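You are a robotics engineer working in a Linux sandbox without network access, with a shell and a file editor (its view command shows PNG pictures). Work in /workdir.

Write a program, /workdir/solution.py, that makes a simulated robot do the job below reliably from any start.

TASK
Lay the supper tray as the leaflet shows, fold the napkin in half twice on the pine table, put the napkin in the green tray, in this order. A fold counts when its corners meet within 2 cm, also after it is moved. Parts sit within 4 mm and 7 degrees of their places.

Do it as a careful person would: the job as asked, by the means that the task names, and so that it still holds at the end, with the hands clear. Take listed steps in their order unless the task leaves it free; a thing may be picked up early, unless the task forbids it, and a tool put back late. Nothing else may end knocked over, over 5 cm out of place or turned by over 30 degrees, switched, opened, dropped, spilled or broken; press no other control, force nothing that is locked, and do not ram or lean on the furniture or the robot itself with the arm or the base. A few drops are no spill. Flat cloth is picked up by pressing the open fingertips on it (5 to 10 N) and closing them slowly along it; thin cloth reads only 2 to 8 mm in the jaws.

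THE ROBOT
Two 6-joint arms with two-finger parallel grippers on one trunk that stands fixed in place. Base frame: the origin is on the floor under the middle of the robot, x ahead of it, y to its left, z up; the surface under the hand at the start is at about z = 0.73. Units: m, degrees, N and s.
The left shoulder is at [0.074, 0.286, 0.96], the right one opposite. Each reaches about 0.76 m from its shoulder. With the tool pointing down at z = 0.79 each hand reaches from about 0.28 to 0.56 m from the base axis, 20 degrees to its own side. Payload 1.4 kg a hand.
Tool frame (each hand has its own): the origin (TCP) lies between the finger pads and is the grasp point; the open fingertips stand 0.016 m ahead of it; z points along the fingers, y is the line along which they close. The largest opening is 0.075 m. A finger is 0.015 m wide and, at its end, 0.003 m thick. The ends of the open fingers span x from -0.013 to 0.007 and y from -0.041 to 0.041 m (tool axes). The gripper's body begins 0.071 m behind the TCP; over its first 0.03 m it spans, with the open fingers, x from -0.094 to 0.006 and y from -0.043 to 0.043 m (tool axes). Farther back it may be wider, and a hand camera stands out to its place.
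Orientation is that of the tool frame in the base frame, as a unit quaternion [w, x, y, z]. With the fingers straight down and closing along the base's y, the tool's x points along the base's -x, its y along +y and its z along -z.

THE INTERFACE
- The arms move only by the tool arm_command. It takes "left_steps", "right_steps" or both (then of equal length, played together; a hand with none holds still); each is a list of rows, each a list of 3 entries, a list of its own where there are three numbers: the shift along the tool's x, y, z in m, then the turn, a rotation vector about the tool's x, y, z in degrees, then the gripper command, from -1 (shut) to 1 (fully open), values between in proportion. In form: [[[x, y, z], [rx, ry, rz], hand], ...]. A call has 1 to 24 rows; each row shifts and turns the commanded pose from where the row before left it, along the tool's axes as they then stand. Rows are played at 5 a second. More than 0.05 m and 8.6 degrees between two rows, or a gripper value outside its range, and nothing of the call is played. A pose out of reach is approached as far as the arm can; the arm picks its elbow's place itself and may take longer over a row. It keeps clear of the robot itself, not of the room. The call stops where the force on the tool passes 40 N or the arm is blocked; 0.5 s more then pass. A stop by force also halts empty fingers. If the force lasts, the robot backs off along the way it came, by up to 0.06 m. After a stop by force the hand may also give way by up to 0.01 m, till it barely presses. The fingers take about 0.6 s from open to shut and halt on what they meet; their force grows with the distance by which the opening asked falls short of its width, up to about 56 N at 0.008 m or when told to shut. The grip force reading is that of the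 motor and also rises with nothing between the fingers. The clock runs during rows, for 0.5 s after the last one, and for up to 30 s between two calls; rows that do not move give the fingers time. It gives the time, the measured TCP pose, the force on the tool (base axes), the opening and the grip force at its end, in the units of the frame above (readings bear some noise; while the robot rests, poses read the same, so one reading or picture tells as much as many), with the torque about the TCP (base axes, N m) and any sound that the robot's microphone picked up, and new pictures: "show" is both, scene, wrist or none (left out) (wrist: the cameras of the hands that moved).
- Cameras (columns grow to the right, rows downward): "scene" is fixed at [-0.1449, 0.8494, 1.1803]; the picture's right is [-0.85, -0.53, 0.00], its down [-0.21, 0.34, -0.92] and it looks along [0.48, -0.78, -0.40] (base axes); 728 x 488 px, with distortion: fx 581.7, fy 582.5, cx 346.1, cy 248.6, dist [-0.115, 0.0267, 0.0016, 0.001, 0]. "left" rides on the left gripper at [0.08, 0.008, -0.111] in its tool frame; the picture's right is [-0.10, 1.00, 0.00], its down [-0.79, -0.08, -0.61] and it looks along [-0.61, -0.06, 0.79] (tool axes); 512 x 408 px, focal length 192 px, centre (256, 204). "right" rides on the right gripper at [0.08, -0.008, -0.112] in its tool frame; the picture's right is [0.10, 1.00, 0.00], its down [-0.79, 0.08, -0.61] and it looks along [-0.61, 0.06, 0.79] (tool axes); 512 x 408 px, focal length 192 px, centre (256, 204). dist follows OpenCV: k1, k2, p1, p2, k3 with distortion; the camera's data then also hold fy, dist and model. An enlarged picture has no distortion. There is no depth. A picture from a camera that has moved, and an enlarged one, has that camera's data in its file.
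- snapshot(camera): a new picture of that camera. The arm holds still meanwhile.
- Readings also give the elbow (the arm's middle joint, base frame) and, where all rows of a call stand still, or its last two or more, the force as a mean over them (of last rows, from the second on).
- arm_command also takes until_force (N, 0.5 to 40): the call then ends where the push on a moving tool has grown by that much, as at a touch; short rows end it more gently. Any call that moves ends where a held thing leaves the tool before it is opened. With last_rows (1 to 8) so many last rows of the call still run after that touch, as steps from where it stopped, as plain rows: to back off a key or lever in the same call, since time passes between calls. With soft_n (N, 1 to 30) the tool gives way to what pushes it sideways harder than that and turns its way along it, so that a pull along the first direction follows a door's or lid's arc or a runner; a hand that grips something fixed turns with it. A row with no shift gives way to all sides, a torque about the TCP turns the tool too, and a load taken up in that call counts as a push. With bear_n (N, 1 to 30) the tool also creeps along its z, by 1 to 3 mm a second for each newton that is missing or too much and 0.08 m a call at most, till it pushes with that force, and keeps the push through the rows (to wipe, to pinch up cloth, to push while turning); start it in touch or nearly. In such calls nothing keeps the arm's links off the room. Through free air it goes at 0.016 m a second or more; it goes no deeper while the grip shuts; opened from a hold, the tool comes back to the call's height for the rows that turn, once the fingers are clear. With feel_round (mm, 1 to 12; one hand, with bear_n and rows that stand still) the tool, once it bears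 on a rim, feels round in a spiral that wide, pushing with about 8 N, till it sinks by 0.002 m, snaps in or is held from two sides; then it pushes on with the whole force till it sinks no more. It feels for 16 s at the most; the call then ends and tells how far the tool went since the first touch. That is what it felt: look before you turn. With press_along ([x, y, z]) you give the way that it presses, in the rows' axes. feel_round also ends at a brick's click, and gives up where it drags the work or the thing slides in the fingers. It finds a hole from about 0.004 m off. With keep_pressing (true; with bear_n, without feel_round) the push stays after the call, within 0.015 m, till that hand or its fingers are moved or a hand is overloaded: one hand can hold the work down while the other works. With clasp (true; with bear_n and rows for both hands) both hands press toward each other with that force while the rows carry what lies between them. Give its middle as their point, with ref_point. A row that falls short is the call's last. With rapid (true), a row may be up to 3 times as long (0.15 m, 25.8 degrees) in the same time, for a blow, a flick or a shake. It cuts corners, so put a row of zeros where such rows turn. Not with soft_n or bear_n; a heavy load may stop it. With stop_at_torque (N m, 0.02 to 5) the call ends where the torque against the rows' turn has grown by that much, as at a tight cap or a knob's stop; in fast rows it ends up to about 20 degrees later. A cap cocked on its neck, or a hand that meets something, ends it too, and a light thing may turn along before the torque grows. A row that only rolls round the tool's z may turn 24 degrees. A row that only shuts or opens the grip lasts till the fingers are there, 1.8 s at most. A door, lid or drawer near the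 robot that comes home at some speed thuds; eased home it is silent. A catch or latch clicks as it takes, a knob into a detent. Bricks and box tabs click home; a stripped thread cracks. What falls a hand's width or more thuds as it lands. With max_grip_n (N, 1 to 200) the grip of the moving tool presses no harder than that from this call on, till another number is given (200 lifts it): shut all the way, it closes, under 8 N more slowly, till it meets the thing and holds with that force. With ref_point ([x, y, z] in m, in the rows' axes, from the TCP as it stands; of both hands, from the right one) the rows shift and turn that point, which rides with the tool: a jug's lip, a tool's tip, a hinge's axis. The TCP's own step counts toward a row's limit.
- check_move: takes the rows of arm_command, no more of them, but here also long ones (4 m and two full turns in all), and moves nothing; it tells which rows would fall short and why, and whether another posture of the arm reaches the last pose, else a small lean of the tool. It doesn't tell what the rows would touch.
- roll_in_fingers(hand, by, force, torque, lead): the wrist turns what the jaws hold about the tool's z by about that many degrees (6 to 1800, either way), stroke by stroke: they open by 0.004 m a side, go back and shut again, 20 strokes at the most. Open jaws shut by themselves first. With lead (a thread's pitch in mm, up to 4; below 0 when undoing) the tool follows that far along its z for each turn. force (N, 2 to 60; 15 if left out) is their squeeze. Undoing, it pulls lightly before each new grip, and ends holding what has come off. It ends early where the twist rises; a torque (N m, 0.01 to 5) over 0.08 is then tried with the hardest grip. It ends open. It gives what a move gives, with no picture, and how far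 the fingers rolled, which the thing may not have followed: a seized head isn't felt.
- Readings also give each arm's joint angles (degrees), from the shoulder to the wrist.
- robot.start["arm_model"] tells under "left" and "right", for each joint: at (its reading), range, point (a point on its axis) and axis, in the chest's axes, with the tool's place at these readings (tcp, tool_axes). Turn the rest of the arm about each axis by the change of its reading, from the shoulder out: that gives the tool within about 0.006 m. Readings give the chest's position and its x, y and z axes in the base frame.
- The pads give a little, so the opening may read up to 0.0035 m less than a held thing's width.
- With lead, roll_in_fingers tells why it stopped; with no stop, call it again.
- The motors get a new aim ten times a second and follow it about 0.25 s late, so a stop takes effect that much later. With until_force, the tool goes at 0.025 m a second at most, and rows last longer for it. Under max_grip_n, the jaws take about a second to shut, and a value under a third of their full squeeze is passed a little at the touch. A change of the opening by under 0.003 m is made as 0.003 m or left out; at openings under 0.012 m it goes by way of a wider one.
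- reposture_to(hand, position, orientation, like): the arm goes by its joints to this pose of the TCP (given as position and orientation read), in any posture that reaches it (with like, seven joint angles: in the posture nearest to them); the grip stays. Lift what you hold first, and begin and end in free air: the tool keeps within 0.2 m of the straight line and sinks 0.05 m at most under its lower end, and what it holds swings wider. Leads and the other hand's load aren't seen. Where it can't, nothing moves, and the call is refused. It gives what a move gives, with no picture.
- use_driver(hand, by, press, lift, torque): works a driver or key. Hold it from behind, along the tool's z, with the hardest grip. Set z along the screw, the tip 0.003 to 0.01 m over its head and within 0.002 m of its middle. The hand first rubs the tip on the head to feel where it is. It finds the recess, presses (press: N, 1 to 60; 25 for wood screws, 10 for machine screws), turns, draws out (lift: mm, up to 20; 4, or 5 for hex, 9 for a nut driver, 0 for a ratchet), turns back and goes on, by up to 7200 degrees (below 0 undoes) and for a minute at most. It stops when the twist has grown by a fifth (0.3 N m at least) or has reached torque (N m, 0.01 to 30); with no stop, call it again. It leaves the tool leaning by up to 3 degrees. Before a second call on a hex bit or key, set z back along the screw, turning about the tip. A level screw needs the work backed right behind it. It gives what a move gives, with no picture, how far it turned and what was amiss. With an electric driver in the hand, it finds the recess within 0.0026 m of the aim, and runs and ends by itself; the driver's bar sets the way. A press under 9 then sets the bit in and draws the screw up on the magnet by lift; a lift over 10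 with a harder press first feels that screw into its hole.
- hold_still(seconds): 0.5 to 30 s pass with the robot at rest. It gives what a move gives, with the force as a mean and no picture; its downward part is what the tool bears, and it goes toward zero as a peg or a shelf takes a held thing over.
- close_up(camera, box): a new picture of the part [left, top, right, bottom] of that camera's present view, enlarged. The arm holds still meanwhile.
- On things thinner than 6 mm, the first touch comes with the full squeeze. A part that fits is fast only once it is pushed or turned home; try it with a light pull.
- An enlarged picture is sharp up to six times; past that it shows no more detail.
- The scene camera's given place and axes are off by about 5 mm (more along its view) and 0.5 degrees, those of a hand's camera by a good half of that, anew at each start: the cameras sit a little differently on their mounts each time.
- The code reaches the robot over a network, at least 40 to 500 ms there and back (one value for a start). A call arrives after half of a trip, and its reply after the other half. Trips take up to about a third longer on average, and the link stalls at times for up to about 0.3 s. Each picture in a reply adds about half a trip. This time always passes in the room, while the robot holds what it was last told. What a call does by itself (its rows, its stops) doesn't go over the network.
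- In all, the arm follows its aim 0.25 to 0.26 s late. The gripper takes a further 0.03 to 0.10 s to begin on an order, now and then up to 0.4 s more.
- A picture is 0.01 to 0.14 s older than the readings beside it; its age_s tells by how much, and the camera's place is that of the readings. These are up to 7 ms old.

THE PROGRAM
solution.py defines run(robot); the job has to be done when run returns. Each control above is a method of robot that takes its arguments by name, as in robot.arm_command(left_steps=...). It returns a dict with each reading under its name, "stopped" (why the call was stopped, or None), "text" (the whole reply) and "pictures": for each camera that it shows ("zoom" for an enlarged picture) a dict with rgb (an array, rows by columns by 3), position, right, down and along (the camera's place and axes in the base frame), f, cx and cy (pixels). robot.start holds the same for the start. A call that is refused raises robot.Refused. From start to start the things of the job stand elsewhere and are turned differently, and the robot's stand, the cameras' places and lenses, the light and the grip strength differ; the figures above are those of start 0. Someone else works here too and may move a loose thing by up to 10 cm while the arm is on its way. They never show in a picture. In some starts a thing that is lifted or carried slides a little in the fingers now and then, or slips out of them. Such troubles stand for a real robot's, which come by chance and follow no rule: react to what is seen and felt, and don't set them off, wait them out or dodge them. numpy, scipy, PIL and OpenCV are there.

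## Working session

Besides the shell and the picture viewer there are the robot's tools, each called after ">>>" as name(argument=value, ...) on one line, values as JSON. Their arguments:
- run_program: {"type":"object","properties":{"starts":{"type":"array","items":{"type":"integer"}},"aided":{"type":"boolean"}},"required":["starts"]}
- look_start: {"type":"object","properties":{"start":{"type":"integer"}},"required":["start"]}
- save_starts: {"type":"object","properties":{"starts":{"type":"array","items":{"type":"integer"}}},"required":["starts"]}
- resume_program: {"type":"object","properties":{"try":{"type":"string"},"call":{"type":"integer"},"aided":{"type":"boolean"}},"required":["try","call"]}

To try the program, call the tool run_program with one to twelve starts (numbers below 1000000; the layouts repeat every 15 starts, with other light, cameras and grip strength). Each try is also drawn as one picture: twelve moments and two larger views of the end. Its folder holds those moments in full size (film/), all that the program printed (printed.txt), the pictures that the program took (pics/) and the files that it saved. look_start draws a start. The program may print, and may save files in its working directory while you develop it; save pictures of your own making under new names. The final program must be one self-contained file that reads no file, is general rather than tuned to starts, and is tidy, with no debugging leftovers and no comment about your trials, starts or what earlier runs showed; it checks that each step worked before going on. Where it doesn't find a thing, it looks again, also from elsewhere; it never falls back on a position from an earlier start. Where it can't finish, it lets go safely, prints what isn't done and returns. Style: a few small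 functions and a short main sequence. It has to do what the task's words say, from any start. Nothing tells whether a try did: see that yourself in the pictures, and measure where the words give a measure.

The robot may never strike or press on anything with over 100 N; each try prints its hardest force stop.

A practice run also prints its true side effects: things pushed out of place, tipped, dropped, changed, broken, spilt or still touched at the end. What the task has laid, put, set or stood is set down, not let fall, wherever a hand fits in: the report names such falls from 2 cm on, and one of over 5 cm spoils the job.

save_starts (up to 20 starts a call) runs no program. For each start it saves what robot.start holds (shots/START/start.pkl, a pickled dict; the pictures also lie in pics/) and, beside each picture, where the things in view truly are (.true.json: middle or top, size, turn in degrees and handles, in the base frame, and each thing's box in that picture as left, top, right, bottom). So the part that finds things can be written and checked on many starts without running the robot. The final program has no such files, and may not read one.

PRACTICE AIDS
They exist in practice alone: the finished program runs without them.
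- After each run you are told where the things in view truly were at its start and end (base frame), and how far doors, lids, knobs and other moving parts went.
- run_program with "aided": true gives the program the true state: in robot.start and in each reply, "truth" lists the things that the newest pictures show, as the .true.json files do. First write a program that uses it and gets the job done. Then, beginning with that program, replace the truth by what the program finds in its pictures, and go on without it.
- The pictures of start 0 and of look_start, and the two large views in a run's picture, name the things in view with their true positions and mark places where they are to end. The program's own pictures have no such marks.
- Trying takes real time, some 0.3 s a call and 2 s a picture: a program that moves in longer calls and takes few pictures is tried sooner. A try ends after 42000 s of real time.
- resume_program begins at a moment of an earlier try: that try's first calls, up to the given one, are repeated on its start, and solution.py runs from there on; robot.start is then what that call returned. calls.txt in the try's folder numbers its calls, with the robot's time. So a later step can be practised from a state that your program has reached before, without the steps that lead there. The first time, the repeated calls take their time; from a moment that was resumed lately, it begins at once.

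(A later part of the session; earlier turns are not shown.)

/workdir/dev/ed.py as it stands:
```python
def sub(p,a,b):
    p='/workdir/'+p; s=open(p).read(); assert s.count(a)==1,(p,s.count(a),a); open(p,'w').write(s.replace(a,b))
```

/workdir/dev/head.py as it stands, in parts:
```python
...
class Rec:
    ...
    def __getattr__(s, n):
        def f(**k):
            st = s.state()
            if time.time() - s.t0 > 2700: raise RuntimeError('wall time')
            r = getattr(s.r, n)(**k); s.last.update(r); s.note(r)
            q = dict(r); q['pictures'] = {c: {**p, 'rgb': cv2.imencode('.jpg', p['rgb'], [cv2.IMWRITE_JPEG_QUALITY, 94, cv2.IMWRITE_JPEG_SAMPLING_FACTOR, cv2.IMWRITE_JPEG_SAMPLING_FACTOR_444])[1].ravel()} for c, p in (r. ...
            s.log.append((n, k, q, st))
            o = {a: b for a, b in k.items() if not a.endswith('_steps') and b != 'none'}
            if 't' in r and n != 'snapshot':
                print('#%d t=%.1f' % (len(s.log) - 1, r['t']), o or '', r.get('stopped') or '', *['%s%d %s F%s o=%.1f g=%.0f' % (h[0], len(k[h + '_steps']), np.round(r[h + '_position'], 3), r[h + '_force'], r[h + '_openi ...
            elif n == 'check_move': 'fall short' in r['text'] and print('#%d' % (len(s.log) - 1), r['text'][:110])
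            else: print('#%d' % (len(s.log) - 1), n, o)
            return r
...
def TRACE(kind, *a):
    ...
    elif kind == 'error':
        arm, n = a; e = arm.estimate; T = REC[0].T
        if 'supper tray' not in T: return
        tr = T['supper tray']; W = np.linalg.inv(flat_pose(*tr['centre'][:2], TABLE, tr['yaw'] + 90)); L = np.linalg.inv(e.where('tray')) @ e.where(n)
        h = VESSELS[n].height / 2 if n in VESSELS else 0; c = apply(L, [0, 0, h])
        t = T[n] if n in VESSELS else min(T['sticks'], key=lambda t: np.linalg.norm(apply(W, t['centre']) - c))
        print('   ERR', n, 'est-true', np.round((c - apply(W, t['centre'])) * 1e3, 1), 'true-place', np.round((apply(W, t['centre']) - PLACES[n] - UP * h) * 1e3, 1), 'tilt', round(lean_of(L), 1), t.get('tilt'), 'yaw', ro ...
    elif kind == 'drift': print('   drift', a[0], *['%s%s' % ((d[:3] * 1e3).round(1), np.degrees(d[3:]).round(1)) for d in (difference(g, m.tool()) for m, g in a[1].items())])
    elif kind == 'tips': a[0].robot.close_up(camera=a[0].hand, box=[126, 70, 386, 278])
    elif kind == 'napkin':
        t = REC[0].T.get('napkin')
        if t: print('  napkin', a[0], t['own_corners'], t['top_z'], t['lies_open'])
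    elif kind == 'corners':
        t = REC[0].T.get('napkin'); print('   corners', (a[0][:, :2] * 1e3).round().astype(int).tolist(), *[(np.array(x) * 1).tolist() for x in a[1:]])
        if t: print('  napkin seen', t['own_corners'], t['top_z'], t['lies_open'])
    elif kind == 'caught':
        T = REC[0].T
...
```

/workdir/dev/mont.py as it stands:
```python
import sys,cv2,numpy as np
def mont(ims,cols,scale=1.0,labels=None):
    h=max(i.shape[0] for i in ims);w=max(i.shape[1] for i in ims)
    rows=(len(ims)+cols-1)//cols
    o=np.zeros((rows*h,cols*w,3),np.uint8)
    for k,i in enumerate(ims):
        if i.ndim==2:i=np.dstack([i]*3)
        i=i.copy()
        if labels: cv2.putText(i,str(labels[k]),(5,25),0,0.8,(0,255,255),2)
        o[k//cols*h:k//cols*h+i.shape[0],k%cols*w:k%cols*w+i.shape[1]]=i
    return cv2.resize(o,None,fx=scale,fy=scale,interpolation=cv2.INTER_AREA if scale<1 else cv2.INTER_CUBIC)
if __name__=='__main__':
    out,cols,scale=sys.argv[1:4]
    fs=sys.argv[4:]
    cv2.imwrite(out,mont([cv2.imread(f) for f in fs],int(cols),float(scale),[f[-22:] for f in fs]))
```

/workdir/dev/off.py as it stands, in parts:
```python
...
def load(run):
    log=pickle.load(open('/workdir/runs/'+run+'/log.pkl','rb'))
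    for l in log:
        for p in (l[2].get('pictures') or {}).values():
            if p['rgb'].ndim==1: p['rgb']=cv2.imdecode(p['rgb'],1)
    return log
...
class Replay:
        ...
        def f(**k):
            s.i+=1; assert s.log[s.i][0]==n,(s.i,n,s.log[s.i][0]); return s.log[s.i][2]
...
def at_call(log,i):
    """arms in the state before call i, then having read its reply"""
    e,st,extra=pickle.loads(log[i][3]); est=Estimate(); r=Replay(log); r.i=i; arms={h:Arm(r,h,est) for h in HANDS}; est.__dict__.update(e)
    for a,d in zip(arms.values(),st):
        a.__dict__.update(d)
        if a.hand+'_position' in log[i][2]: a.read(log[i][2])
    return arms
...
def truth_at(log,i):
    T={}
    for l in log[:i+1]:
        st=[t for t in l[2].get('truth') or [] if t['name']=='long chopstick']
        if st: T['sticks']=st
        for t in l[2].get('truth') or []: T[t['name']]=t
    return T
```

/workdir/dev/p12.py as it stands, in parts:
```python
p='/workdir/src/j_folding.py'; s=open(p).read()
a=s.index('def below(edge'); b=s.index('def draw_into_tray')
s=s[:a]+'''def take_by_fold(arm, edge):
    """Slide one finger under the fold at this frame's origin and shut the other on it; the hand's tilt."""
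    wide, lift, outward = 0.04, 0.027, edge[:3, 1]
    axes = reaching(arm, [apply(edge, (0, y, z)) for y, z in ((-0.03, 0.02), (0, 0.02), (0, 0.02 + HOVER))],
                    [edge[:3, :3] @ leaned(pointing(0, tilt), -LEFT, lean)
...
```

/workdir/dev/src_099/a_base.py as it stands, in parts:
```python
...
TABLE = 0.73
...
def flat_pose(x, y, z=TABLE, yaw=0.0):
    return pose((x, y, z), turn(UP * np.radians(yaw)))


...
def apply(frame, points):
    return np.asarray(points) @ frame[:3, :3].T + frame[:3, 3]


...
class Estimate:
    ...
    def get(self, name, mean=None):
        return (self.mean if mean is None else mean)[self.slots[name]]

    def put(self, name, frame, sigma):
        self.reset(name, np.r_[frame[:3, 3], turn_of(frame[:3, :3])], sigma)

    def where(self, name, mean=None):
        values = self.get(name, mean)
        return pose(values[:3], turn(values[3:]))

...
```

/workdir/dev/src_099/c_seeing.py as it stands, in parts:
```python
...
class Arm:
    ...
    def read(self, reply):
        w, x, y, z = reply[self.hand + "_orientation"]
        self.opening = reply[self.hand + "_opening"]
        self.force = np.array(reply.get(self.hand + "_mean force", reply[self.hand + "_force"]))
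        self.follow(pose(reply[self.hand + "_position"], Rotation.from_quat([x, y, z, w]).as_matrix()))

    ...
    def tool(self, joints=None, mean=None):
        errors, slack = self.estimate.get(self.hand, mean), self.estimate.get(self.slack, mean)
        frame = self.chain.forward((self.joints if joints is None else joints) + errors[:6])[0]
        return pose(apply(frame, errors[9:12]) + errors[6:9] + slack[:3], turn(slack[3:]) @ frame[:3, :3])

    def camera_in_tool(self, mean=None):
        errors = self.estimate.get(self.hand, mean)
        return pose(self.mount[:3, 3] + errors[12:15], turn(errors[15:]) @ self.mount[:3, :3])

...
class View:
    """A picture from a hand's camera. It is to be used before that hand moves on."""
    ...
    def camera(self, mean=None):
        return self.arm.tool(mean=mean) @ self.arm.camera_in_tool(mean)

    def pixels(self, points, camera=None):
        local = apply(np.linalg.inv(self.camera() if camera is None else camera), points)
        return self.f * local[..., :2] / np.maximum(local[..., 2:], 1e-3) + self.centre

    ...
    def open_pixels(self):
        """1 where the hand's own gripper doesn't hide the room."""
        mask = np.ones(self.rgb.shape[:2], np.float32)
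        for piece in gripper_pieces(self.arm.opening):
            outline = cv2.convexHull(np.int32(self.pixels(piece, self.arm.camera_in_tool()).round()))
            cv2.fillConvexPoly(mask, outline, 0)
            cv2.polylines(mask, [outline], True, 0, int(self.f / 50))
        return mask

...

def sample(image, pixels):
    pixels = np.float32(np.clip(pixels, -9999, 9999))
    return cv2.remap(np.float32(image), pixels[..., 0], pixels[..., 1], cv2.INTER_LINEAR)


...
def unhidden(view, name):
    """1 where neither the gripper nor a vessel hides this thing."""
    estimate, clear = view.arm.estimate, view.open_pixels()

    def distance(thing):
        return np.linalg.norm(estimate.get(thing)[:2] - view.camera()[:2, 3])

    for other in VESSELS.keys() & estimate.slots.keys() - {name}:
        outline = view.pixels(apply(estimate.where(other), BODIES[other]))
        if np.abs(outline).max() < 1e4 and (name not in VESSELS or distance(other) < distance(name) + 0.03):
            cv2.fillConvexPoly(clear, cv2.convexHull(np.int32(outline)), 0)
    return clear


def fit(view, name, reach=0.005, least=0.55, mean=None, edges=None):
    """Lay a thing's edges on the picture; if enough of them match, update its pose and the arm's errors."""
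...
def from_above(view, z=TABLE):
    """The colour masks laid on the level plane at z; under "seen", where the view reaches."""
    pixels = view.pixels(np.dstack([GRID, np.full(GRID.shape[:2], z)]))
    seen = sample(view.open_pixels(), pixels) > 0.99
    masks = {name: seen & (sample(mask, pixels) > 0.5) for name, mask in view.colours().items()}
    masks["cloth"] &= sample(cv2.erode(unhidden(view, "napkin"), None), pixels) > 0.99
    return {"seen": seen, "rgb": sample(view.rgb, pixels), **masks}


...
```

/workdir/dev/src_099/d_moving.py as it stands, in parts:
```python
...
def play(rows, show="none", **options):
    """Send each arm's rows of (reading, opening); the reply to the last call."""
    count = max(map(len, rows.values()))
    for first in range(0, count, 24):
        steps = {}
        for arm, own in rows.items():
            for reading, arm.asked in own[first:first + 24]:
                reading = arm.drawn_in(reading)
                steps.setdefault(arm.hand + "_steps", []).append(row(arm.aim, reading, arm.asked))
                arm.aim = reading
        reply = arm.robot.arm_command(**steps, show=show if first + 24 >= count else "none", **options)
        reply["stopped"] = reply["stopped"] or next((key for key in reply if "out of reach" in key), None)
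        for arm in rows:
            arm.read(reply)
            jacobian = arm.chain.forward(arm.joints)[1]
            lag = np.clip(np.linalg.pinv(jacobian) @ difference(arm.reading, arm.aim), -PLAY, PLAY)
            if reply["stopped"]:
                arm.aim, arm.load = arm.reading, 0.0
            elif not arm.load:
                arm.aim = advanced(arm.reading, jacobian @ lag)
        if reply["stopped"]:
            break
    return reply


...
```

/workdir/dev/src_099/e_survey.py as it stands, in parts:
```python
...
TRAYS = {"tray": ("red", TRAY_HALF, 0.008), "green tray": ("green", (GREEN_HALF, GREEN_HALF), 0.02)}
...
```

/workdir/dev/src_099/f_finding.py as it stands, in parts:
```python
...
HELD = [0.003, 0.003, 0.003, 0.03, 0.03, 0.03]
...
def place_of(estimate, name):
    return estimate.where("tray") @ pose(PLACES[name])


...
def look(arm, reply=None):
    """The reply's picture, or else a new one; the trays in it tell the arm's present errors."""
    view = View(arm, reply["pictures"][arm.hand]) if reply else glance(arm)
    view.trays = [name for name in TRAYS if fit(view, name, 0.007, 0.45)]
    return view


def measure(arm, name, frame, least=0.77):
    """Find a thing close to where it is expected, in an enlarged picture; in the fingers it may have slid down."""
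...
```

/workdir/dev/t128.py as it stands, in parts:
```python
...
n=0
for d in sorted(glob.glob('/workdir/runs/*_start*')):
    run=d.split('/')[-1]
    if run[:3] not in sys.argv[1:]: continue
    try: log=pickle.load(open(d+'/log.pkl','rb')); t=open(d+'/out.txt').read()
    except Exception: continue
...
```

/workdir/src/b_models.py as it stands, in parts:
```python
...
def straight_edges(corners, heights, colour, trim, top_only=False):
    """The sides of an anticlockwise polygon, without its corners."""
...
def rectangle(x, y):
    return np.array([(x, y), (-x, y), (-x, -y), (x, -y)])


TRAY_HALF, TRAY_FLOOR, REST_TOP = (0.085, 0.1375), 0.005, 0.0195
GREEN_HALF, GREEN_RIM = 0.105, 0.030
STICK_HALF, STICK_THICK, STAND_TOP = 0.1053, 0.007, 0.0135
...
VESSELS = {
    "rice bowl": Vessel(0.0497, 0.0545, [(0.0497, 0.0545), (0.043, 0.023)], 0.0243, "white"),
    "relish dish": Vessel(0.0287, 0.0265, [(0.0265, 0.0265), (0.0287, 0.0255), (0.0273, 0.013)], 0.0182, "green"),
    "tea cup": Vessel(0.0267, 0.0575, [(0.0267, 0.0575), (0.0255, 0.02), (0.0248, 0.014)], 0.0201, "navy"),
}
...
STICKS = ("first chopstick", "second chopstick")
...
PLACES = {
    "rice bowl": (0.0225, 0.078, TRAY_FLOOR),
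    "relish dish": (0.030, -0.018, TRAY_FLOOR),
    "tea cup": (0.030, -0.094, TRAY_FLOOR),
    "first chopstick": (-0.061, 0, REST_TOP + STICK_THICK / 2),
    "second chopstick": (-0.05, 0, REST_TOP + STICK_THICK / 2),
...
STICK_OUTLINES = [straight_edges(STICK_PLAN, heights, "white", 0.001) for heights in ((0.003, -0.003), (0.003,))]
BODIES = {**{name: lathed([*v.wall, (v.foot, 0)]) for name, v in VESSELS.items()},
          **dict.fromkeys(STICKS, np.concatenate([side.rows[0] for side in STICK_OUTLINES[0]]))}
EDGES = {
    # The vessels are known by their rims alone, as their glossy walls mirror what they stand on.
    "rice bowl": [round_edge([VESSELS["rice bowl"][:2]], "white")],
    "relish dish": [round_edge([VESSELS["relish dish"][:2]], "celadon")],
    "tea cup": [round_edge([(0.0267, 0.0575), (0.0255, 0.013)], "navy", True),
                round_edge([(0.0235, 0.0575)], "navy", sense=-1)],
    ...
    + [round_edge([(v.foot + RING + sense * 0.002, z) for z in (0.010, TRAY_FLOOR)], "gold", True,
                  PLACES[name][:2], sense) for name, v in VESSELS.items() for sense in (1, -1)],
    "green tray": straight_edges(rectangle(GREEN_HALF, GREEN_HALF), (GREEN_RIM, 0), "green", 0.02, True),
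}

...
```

View /workdir/dev/m1.jpg

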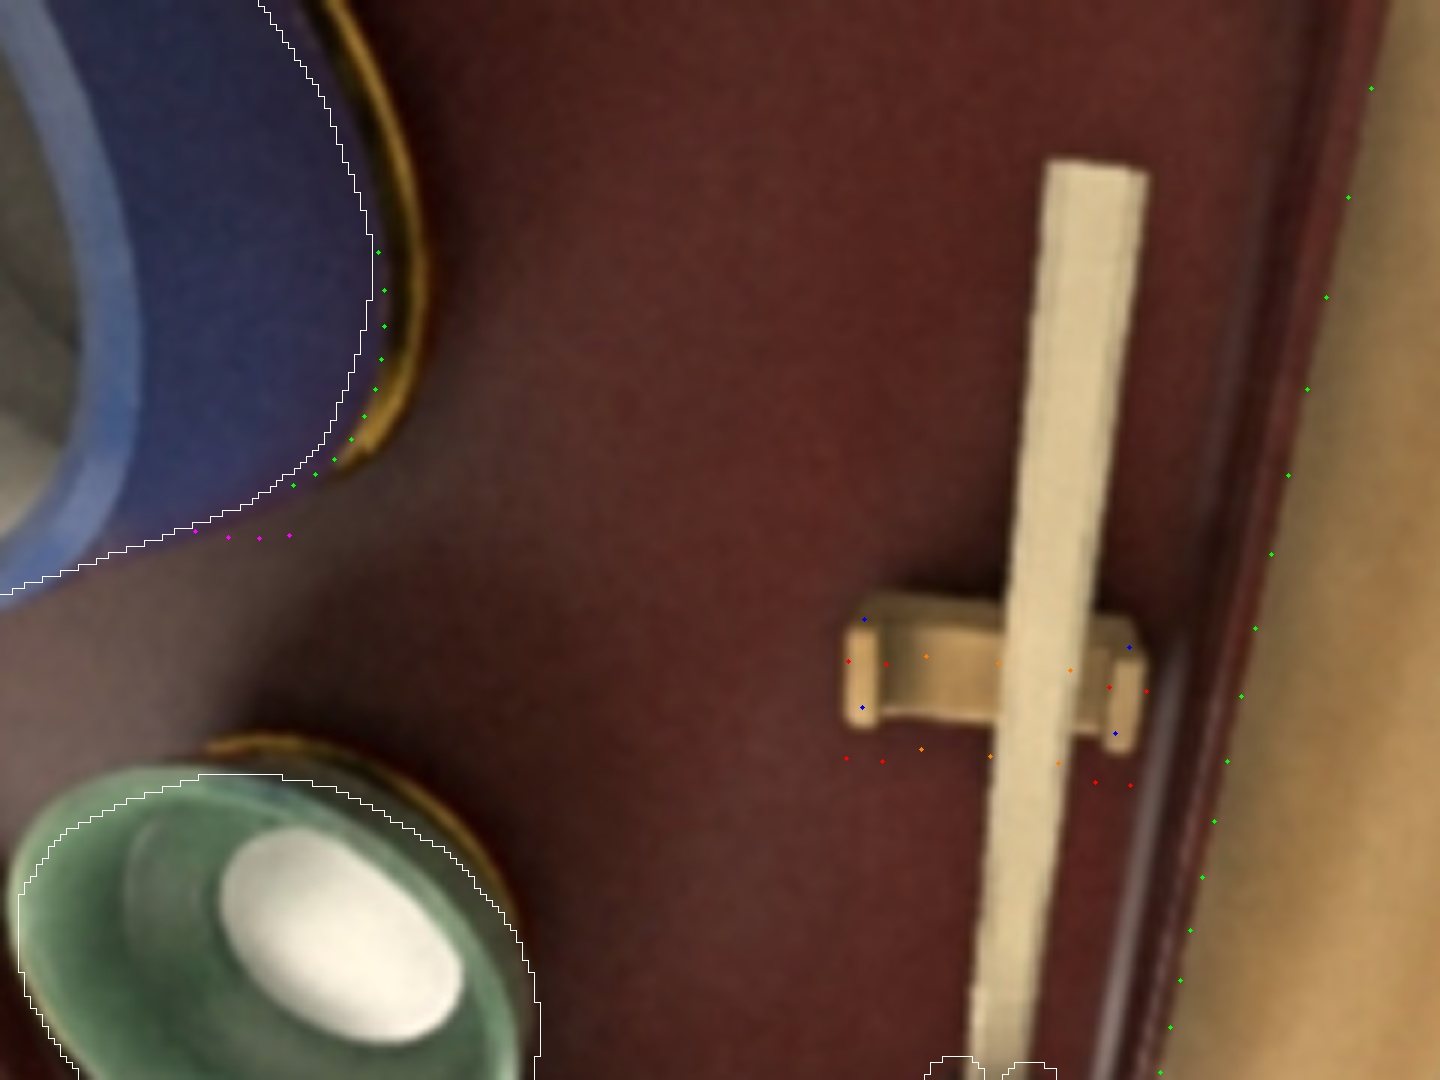

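```bash
cd /workdir/dev; grep -n "def err\|'error'" -A14 head.py | head -50; cat > t131.py <<'EOF'
# held-stick bias with old / new tray model
from off import *
import off,re,glob
VERB[0]=False
old_edges=list(EDGES['tray']); old_unhidden=unhidden
REST=[e for x,half,top in((-0.07,0.002,0.025),(-0.056,0.012,REST_TOP),(-0.042,0.002,0.025)) for y in(-0.06,0.06) for e in straight_edges(rectangle(half,0.005)+(x,y),(top,TRAY_FLOOR),'gold',0.0015,True)[::2]]
def new_unhidden(view,name):
    estimate, clear = view.arm.estimate, view.open_pixels()
    def distance(thing): return np.linalg.norm(estimate.get(thing)[:2] - view.camera()[:2, 3])
    for other in VESSELS.keys() & estimate.slots.keys() - {name}:
        outline = view.pixels(apply(estimate.where(other), BODIES[other]))
        if np.abs(outline).max() < 1e4 and (name not in VESSELS or distance(other) < distance(name) + 0.03):
            h=cv2.convexHull(np.int32(outline)); cv2.fillConvexPoly(clear, h, 0); cv2.polylines(clear,[h],True,0,int(view.f/30))
    return clear
def replay(log,i,j,name):
    arms=at_call(log,i); a=arms['right']; e=a.estimate
    for k in range(i,j+1):
        kind,kw,rep=log[k][:3]
        if kind=='arm_command': a.read(rep)
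        if kind=='snapshot':
            v=View(a,rep['pictures']['right']); [fit(v,n,0.007,0.45) for n in TRAYS]
        if kind=='close_up':
            v=View(a,rep['pictures']['zoom']); o=at_call(log,k+1)['right']
            e.put(name,a.tool()@np.linalg.inv(o.tool())@o.estimate.where(name),HELD)
            for ed in STICK_OUTLINES:
                if fit(v,name,0.004,0.75,edges=ed+4*ed[2:3]) and fit(v,name,0.002,edges=4*ed[2:3]): break
    return (np.linalg.inv(e.where('tray'))@e.where(name))[:3,3]
R=[]
for d in sorted(glob.glob('/workdir/runs/*_start*')):
    run=d.split('/')[-1]
    if run[:3] not in sys.argv[1:]: continue
    t=open(d+'/out.txt').read(); log=None; out=[]
    for name in STICKS:
        m=list(re.finditer(r'#(\d+) snapshot[^#]*#(\d+) close_up[^#]*ERR %s est-true \[(.*?)\] true-place \[(.*?)\]'%name,t))[:2]
        if len(m)<2: continue
        log=log or load(run); i,j=int(m[0].group(1)),int(m[1].group(2))
        true=np.array(m[1].group(4).split(),float)*1e-3+(-0.0615 if name==STICKS[0] else -0.05,0,0.023)+(0.0005*(run[:3]>='099')*(name==STICKS[0]),0,0)
        for ed,un in((old_edges,old_unhidden),(old_edges,new_unhidden),(old_edges+REST,new_unhidden)):
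            EDGES['tray']=ed; off.unhidden=un; out.append((replay(log,i,j,name)-true)*1e3)
    if len(out)==6: R.append(out); print(run,*['%4.1f,%4.1f,%4.1f |'%tuple(o) for o in out],flush=True)
R=np.array(R).reshape(-1,3,3); print('mean',R.mean(0).round(2).tolist(),'sd',R.std(0).round(2).tolist(),'max',abs(R-R.mean(0)).max(0).round(1).tolist())
EOF
time python3 t131.py 089 099
```

```text
39:        for n in PLACES: print('FINAL', end=''); TRACE('error', a[0], n)
40-        print()
41-    elif kind == 'picture0': a[0].robot.snapshot(camera=a[0].hand)
42-    elif kind == 'arms': REC[0].arms = a[0]
43:    elif kind == 'picture': a[0].robot.snapshot(camera=a[0].hand); TRACE('error', *a)
44:    elif kind == 'error':
45-        arm, n = a; e = arm.estimate; T = REC[0].T
46-        if 'supper tray' not in T: return
47-        tr = T['supper tray']; W = np.linalg.inv(flat_pose(*tr['centre'][:2], TABLE, tr['yaw'] + 90)); L = np.linalg.inv(e.where('tray')) @ e.where(n)
48-        h = VESSELS[n].height / 2 if n in VESSELS else 0; c = apply(L, [0, 0, h])
49-        t = T[n] if n in VESSELS else min(T['sticks'], key=lambda t: np.linalg.norm(apply(W, t['centre']) - c))
50-        print('   ERR', n, 'est-true', np.round((c - apply(W, t['centre'])) * 1e3, 1), 'true-place', np.round((apply(W, t['centre']) - PLACES[n] - UP * h) * 1e3, 1), 'tilt', round(lean_of(L), 1), t.get('tilt'), 'yaw', round(yaw_of(L[:3, 0]), 1), t.get('yaw'))
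51-    elif kind == 'drift': print('   drift', a[0], *['%s%s' % ((d[:3] * 1e3).round(1), np.degrees(d[3:]).round(1)) for d in (difference(g, m.tool()) for m, g in a[1].items())])
52-    elif kind == 'tips': a[0].robot.close_up(camera=a[0].hand, box=[126, 70, 386, 278])
53-    elif kind == 'napkin':
54-        t = REC[0].T.get('napkin')
55-        if t: print('  napkin', a[0], t['own_corners'], t['top_z'], t['lies_open'])
56-    elif kind == 'corners':
57-        t = REC[0].T.get('napkin'); print('   corners', (a[0][:, :2] * 1e3).round().astype(int).tolist(), *[(np.array(x) * 1).tolist() for x in a[1:]])
58-        if t: print('  napkin seen', t['own_corners'], t['top_z'], t['lies_open'])
089_start335  1.3,-0.4, 4.8 |  0.9,-0.8, 4.3 |  1.1, 0.3, 4.5 |  1.9, 1.0, 4.9 |  1.8, 0.2, 4.7 |  1.8, 0.8, 4.8 |
089_start336  1.6, 1.1, 6.1 |  1.2, 0.1, 5.4 |  1.2, 1.0, 5.4 |  1.5, 1.4, 3.9 |  1.4, 0.6, 3.6 |  1.3, 0.9, 3.7 |
089_start337  1.1,-2.0, 6.4 |  1.1,-1.4, 6.2 |  1.1, 1.3, 6.3 |  0.7,-3.3, 7.0 |  0.7,-2.8, 6.9 |  0.7, 0.7, 7.2 |
089_start338  0.8, 0.5, 2.4 |  0.6, 0.0, 1.9 |  0.6, 0.9, 1.9 |  1.2, 0.1, 4.1 |  1.1,-0.6, 4.0 |  1.2, 0.5, 4.0 |
089_start339  1.9, 0.8, 5.8 |  1.7, 0.5, 5.4 |  1.8, 1.3, 5.6 |  1.3,-0.7, 5.6 |  1.1, 0.1, 5.3 |  1.1, 0.8, 5.4 |
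089_start340  1.5, 0.4, 7.4 |  1.3,-1.4, 6.8 |  1.3, 0.6, 7.1 |  2.2, 1.1, 8.5 |  2.1,-0.4, 8.1 |  2.1, 0.9, 8.3 |
089_start341  2.1,-0.4, 5.6 |  1.9,-1.3, 5.2 |  1.9, 0.2, 5.2 |  1.1, 0.1, 6.0 |  1.1,-0.4, 6.0 |  1.1, 1.1, 6.0 |
089_start342  2.5,-4.1, 8.5 |  2.4,-3.3, 8.5 |  2.5, 0.6, 8.7 |  2.4,-3.6, 9.7 |  2.3,-3.7, 9.7 |  2.4, 0.6, 9.9 |
089_start343  1.6, 0.3, 2.8 |  1.6, 0.6, 2.7 |  1.6, 0.8, 2.7 |  1.0,-1.0,-0.9 |  0.9,-0.6,-1.0 |  0.9,-0.7,-1.0 |
089_start344  0.8, 0.6, 4.8 |  0.7, 0.8, 4.6 |  0.7, 1.5, 4.6 |  1.4,-0.3, 5.1 |  1.4,-0.7, 5.0 |  1.4, 1.4, 5.0 |
089_start345  0.7,-1.0, 3.1 |  0.5,-0.3, 2.9 |  0.5, 0.1, 2.9 | -0.0, 2.7,-6.3 | -0.0, 2.8,-6.3 |  0.0, 3.3,-6.2 |
089_start346  1.3, 0.9, 4.0 |  1.0, 0.9, 3.6 |  1.1, 1.4, 3.7 |  2.1, 1.1, 5.0 |  1.9, 0.9, 4.8 |  1.8, 1.3, 4.8 |
099_start380  0.9,-4.1, 2.9 |  0.8,-3.9, 2.9 |  0.9, 0.1, 3.1 |  1.0,-2.2, 2.7 |  0.9,-1.8, 2.5 |  0.9, 1.4, 2.5 |
099_start381  1.2,-0.1, 6.3 |  1.1,-0.9, 5.9 |  1.1, 0.1, 6.0 |  1.0,-0.2, 8.5 |  1.0,-0.5, 8.4 |  0.9, 0.2, 8.3 |
099_start382  1.2,-2.8, 7.5 |  1.2,-2.2, 7.5 |  1.2, 0.6, 7.6 |  1.1,-2.9, 5.1 |  1.0,-2.0, 4.9 |  1.1, 0.5, 5.1 |
099_start383  1.7, 0.1, 3.2 |  1.5, 0.8, 2.9 |  1.5, 1.1, 2.9 |  0.9, 0.0, 4.4 |  0.9,-0.7, 4.3 |  0.9, 0.5, 4.4 |
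099_start384  1.3,-1.0, 7.0 |  1.3,-1.0, 7.0 |  1.2, 0.8, 7.1 |  0.9,-0.7, 4.6 |  0.9,-0.7, 4.6 |  1.0, 1.2, 4.7 |
099_start385  1.1, 0.7, 6.2 |  0.9,-1.7, 5.8 |  1.4, 1.5, 6.4 |  2.1, 0.3, 6.8 |  1.8,-0.6, 6.5 |  2.0, 0.6, 6.8 |
099_start386  1.5, 0.2, 4.4 |  1.5,-0.5, 4.4 |  1.5, 1.0, 4.5 |  1.2,-0.9, 5.1 |  1.2,-0.9, 5.1 |  1.2, 0.8, 5.2 |
099_start387  6.7,-1.8, 8.9 |  6.5,-2.1, 8.7 |  6.6,-1.8, 8.8 |  2.2, 0.9, 8.1 |  2.2, 0.9, 8.0 |  2.1, 0.8, 8.0 |
099_start388  1.5,-1.4, 3.9 |  1.5, 0.6, 3.7 |  1.5, 1.0, 3.7 |  0.4,-2.7,-4.8 |  0.4,-1.7,-4.9 |  0.4,-0.5,-4.8 |
099_start389  1.4, 1.2, 3.9 |  1.4, 0.3, 3.8 |  1.4, 1.9, 3.8 |  1.2,-0.5, 6.6 |  1.2,-1.1, 6.6 |  1.2, 0.7, 6.7 |
099_start394  1.0,-1.0, 5.4 |  0.9,-0.8, 5.2 |  1.0, 1.0, 5.4 |  2.4,-1.6, 7.6 |  2.3,-0.6, 7.5 |  2.4, 0.4, 7.5 |
mean [[1.48, -0.54, 4.96], [1.37, -0.67, 4.77], [1.41, 0.77, 4.87]] sd [[0.94, 1.54, 3.01], [0.93, 1.29, 3.0], [0.93, 0.73, 3.02]] max [[5.2, 3.6, 11.2], [5.1, 3.5, 11.1], [5.1, 2.6, 11.1]]
real	1m5.573s
user	1m59.917s
sys	0m4.413s
```

```bash
cd /workdir/dev; for r in 089_start345 089_start343 099_start388 099_start387; do echo $r; grep "ERR .* chopstick\|off .* chopstick" ../runs/$r/out.txt | cut -c1-120 | head -14; done
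```

```text
089_start345
   off first chopstick [ -1.  357.1  -6. ] 0.0
   ERR first chopstick est-true [-0.2  2.   0.6] true-place [ -0.5 353.   -6. ] tilt 0.1 0 yaw -15.2 75.0
   ERR first chopstick est-true [ 0.1 -0.5 -2.1] true-place [ 1.5  1.  30. ] tilt 0.8 1 yaw -0.0 90.0
   ERR first chopstick est-true [ 0.2 -0.5 -1.6] true-place [-0.5  0.  17. ] tilt 0.5 2 yaw 0.2 90.0
   ERR first chopstick est-true [-1.8 -1.5 13.4] true-place [1.5 1.  2. ] tilt 0.5 2 yaw 0.2 90.0
   off first chopstick [1.8 0.6 0.1] 0.1
   off second chopstick [ 25.2 347.1  -6.2] 0.3
   ERR second chopstick est-true [0.8 3.5 0.4] true-place [ 25. 343.  -6.] tilt 0.0 0 yaw -15.3 75.0
   ERR second chopstick est-true [ 0.3  0.8 -3.9] true-place [-0. -2. 29.] tilt 0.7 0 yaw 0.4 90.0
   ERR second chopstick est-true [ 0.1  2.9 -5.4] true-place [-2. -1. 18.] tilt 1.0 0 yaw -0.3 90.0
   ERR second chopstick est-true [-1.9  3.9  8.6] true-place [-0. -2.  4.] tilt 1.0 1 yaw -0.3 90.0
   off second chopstick [ 0.6 -1.6  0.1] 0.2
   off first chopstick [ 2.4  1.5 -1.1] 1.0
   off second chopstick [ 0.1 -1.9 -1.2] 1.0
089_start343
   off first chopstick [  3.4 370.8  -5.8] 0.5
   ERR first chopstick est-true [-2.5  3.3 -0.1] true-place [  3.5 368.   -6. ] tilt 0.2 0 yaw 23.8 114.0
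   ERR first chopstick est-true [ 2.1  1.1 -3.2] true-place [-0.5 -1.  50. ] tilt 0.2 0 yaw -0.5 90.0
   ERR first chopstick est-true [ 1.7  1.5 -3. ] true-place [-3.5 -1.  19. ] tilt 0.4 0 yaw 0.0 90.0
   ERR first chopstick est-true [-1.3  2.5 12. ] true-place [-0.5 -2.   4. ] tilt 0.4 1 yaw 0.0 90.0
   off first chopstick [ 0.5 -0.6  0.2] 0.1
   off second chopstick [ 35.6 367.9  -6.2] 0.2
   off second chopstick [ 27.5 386.   -5.9] 0.4
   ERR second chopstick est-true [-2.1  3.7  0. ] true-place [ 27. 383.  -6.] tilt 0.2 0 yaw 23.9 114.0
   ERR second chopstick est-true [ 2.3 -0.3 -3.4] true-place [ 1.  3. 85.] tilt 1.1 1 yaw 0.0 90.0
   ERR second chopstick est-true [ 0.9 -0.4 -4.3] true-place [-3.  0. 19.] tilt 0.7 1 yaw 0.2 90.0
   ERR second chopstick est-true [ 1.9  0.6 11.7] true-place [-4. -1.  3.] tilt 0.7 2 yaw 0.2 90.0
   off second chopstick [-0.5 -0.2  0.1] 0.1
   off first chopstick [-1.2 -1.1 -1. ] 0.9
099_start388
   off first chopstick [  3.9 370.7  -5.7] 0.6
   ERR first chopstick est-true [-1.1  2.1  0.4] true-place [  3. 368.  -6.] tilt 0.4 0 yaw 23.5 114.0
   ERR first chopstick est-true [ 1.7 -2.6 -1.4] true-place [ 3.  2. 49.] tilt 0.7 4 yaw -0.6 90.0
   ERR first chopstick est-true [ 1.2 -0.9 -0.8] true-place [-2.  2. 17.] tilt 0.3 2 yaw 0.1 90.0
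   ERR first chopstick est-true [-0.8 -0.9 15.2] true-place [0. 2. 1.] tilt 0.3 3 yaw 0.1 90.0
   off first chopstick [ 0.7 -0.1  0.1] 0.1
   off second chopstick [ 34.6 367.2  -6.2] 0.1
   ERR second chopstick est-true [-2.2  2.1 -0.4] true-place [ 27. 383.  -6.] tilt 0.1 0 yaw 23.8 114.0
   ERR second chopstick est-true [ 2.6 -3.1 -4.5] true-place [ 2.  4. 83.] tilt 0.9 1 yaw 0.0 90.0
   ERR second chopstick est-true [ 0.5 -2.8 -5.5] true-place [-2.  3. 19.] tilt 0.9 1 yaw -0.1 90.0
   ERR second chopstick est-true [-1.5 -2.8  7.5] true-place [0. 3. 6.] tilt 0.9 2 yaw -0.1 90.0
   off second chopstick [1.5 0.7 0.1] 0.1
   off first chopstick [ 0.7  1.5 -0.5] 0.6
   off second chopstick [ 1.   2.9 -0.5] 0.6
099_start387
   off first chopstick [-18.8 292.1  -5.6] 0.6
   ERR first chopstick est-true [-3.1 -0.7  0. ] true-place [-18. 292.  -6.] tilt 0.1 0 yaw 11.2 101.0
   ERR first chopstick est-true [ 1.9  0.  -0.4] true-place [-2.  2. 27.] tilt 0.6 18 yaw -0.0 90.0
   ERR first chopstick est-true [1.3 0.1 1.2] true-place [ 1. -1. 16.] tilt 1.4 19 yaw -0.3 90.0
   ERR first chopstick est-true [ 2.3 -0.9 17.2] true-place [0. 0. 0.] tilt 1.4 15 yaw -0.3 90.0
   off first chopstick [-0.2 -0.1  0.1] 0.1
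   off second chopstick [  8.2 299.7  -5.9] 0.4
   ERR second chopstick est-true [0.4 1.6 0.1] true-place [  8. 299.  -6.] tilt 0.3 0 yaw 10.9 101.0
   ERR second chopstick est-true [1.3 0.3 0.5] true-place [ 0.  2. 26.] tilt 0.5 0 yaw -0.2 90.0
   ERR second chopstick est-true [1.4 0.5 1.7] true-place [ 0. -1. 15.] tilt 0.6 1 yaw -0.3 90.0
   ERR second chopstick est-true [ 1.4  0.5 15.7] true-place [ 0. -1.  1.] tilt 0.6 1 yaw -0.3 90.0
   off second chopstick [ 0.9 -0.9  0.1] 0.1
   off first chopstick [-0.9 -0.2 -0.4] 0.5
   off second chopstick [ 0.5 -1.2 -0.4] 0.5
```

```bash
cd /workdir/dev; python3 - <<'EOF'
from ed import sub
sub('src/b_models.py','''                  PLACES[name][:2], sense) for name, v in VESSELS.items() for sense in (1, -1)],''','''                  PLACES[name][:2], sense) for name, v in VESSELS.items() for sense in (1, -1)]
    + [side for (x, half, top), y in itertools.product(REST, (-0.06, 0.06))
       for side in straight_edges(rectangle(half, 0.0046) + (x, y), (top, TRAY_FLOOR), "gold", 0.0015, True)[::2]],''')
sub('src/b_models.py','''GREEN_HALF, GREEN_RIM =''','''# The ears and the bed of a chopstick rest: their middle along x, half their length, and their height.
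REST = [(-0.07, 0.002, 0.025), (-0.056, 0.012, REST_TOP), (-0.042, 0.002, 0.025)]
GREEN_HALF, GREEN_RIM =''')
sub('src/c_seeing.py','''            cv2.fillConvexPoly(clear, cv2.convexHull(np.int32(outline)), 0)
    return clear''','''            blot(clear, outline, view.f / 30)
    return clear''')
sub('src/c_seeing.py','''            outline = cv2.convexHull(np.int32(self.pixels(piece, self.arm.camera_in_tool()).round()))
            cv2.fillConvexPoly(mask, outline, 0)
            cv2.polylines(mask, [outline], True, 0, int(self.f / 50))
''','''            blot(mask, self.pixels(piece, self.arm.camera_in_tool()), self.f / 50)
''')
sub('src/c_seeing.py','''def sample(image, pixels):''','''def blot(mask, pixels, border):
    """Clear the mask inside the hull of these pixels, and along it."""
    outline = cv2.convexHull(np.int32(pixels.round()))
    cv2.fillConvexPoly(mask, outline, 0)
    cv2.polylines(mask, [outline], True, 0, int(border))


def sample(image, pixels):''')
sub('src/c_seeing.py','''sample(cv2.erode(unhidden(view, "napkin"), None), pixels)''','''sample(unhidden(view, "napkin"), pixels)''')
EOF
cat > t132.py <<'EOF'
# top view and vessel set-down: bias with old / new tray model
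from off import *
import off,re,glob
VERB[0]=False
new_edges=list(EDGES['tray']); new_unhidden=unhidden; old_edges=new_edges[:10]
def old_unhidden(view,name):
    estimate, clear = view.arm.estimate, view.open_pixels()
    def distance(thing): return np.linalg.norm(estimate.get(thing)[:2] - view.camera()[:2, 3])
    for other in VESSELS.keys() & estimate.slots.keys() - {name}:
        outline = view.pixels(apply(estimate.where(other), BODIES[other]))
        if np.abs(outline).max() < 1e4 and (name not in VESSELS or distance(other) < distance(name) + 0.03):
            cv2.fillConvexPoly(clear, cv2.convexHull(np.int32(outline)), 0)
    return clear
class Stop(Exception): pass
def run_both(f):
    out=[]
    for ed,un in((old_edges,old_unhidden),(new_edges,new_unhidden)):
        EDGES['tray']=ed; off.unhidden=un; out.append(f())
    return out
R={}; shares=[]
for d in sorted(glob.glob('/workdir/runs/*_start*')):
    run=d.split('/')[-1]
    if run[:3] not in sys.argv[1:]: continue
    t=open(d+'/out.txt').read()
    if 'FINAL' not in t: continue
    log=load(run); pre=t[:t.index('FINAL')]; i=int(re.findall(r'#(\d+) snapshot',pre)[-1]); j=int(re.findall(r'#(\d+) close_up',pre)[-1])
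    def truth(name,k):
        T=truth_at(log,k); tr=T['supper tray']; W=np.linalg.inv(flat_pose(*tr['centre'][:2],TABLE,tr['yaw']+90))
        if name in VESSELS: return apply(W,T[name]['centre'])
        return sorted((apply(W,s['centre']) for s in T['sticks']),key=lambda p:p[0])[STICKS.index(name)]
    def local(e,name): return apply(np.linalg.inv(e.where('tray'))@e.where(name),(0,0,VESSELS[name].height/2 if name in VESSELS else 0))
    def top():
        a=at_call(log,i)['right']; a.robot.i=i-1; look(a); ok=[measure(a,n,place_of(a.estimate,n)) for n in PLACES]
        return [(local(a.estimate,n)-truth(n,j))*1e3 for n in PLACES],all(ok)
    if j-i==5:
        o=run_both(top)
        if not all(x[1] for x in o): print(run,'top measure',[x[1] for x in o])
        for k,n in enumerate(PLACES): R.setdefault('top '+n,[]).append([o[0][0][k],o[1][0][k]])
    for n in VESSELS:
        m=list(re.finditer(r'#(\d+) snapshot[^#]*#(\d+) close_up[^#]*ERR %s est-true'%n,t))[:2]
        if len(m)<2: continue
        def held():
            a=at_call(log,int(m[0].group(1)))['right']; e=a.estimate; seen=[]
            for k in range(int(m[0].group(1)),int(m[1].group(2))+1):
                kind,kw,rep=log[k][:3]
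                if kind=='arm_command': a.read(rep)
                if kind=='snapshot': a.robot.i=k-1; seen.append('tray' in look(a).trays)
                if kind=='close_up':
                    o=at_call(log,k)['right']; w=at_call(log,k+1)['right'].estimate.where(n); a.robot.i=k-1; seen.append(measure(a,n,a.tool()@np.linalg.inv(o.tool())@w))
            return (local(e,n)-truth(n,k))*1e3,seen
        o=run_both(held)
        if not all(o[0][1]+o[1][1]): print(run,n,o[0][1],o[1][1])
        R.setdefault('held '+n,[]).append([o[0][0],o[1][0]])
for k,v in R.items(): v=np.array(v); print(k,len(v),'mean',*v.mean(0).round(1),'sd',*v.std(0).round(2),'max',*abs(v).max(0).round(1))
EOF
time python3 t132.py 089 098 099
```

```text
089_start335 relish dish [True, True, True, False] [True, True, True, False]
089_start335 tea cup [True, False, True, False] [True, False, True, False]
089_start336 relish dish [True, False, True, False] [True, False, True, False]
089_start337 rice bowl [False, True, True, True] [True, True, True, True]
089_start339 relish dish [True, False, True, False] [True, False, True, False]
089_start344 relish dish [False, True, True, True] [True, True, True, True]
089_start346 relish dish [True, True, True, True] [True, True, True, False]
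098_start350 relish dish [True, False, True, False] [True, False, True, False]
098_start350 tea cup [True, False, True, False] [True, False, True, False]
098_start351 relish dish [True, False, True, False] [True, False, True, False]
099_start381 relish dish [True, False, True, False] [True, False, True, False]
099_start384 relish dish [True, False, True, False] [True, False, True, False]
099_start385 rice bowl [True, False, True, True] [True, False, True, True]
099_start385 relish dish [True, True, True, False] [True, True, True, False]
top rice bowl 33 mean [ 0.2 -1.2  1.3] [ 0.2 -1.1  1.2] sd [0.62 0.4  0.25] [0.61 0.41 0.2 ] max [1.7 1.9 1.9] [1.7 1.8 1.7]
top relish dish 33 mean [-0.3 -0.6  1.8] [-0.3 -0.4  1.7] sd [0.58 0.43 0.31] [0.58 0.43 0.24] max [1.3 1.4 2.2] [1.4 1.2 2.1]
top tea cup 33 mean [ 0.1 -0.2  0.3] [ 0.  -0.1  0.2] sd [0.56 0.48 0.32] [0.53 0.48 0.25] max [1.6 1.1 1.1] [1.4 1.1 0.8]
top first chopstick 33 mean [ 0.6 -0.1 -0.4] [ 0.5  0.2 -0.5] sd [0.55 0.29 0.14] [0.54 0.32 0.09] max [1.7 0.8 0.7] [1.6 0.9 0.7]
top second chopstick 33 mean [ 0.5 -0.  -0.5] [ 0.5  0.2 -0.6] sd [0.49 0.3  0.15] [0.49 0.3  0.1 ] max [1.6 1.  0.7] [1.5 0.8 0.8]
held rice bowl 35 mean [ 0.  -0.4 -0.5] [ 0.  -0.3 -0.5] sd [0.46 0.44 0.62] [0.44 0.43 0.48] max [1.3 1.3 2.2] [1.3 1.2 1.9]
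held relish dish 35 mean [-0.1 -0.6 -0.4] [ 0.1 -0.6 -0.2] sd [0.53 1.05 0.67] [0.6  0.71 0.67] max [1.3 2.1 1.6] [1.5 2.  1.6]
held tea cup 35 mean [ 0.  -0.3 -0.3] [ 0.2 -0.4 -0.2] sd [0.94 1.13 2.84] [1.12 1.3  2.85] max [ 3.9  3.8 15.5] [ 4.2  4.8 15.3]
real	2m26.423s
user	2m56.500s
sys	0m12.778s
```

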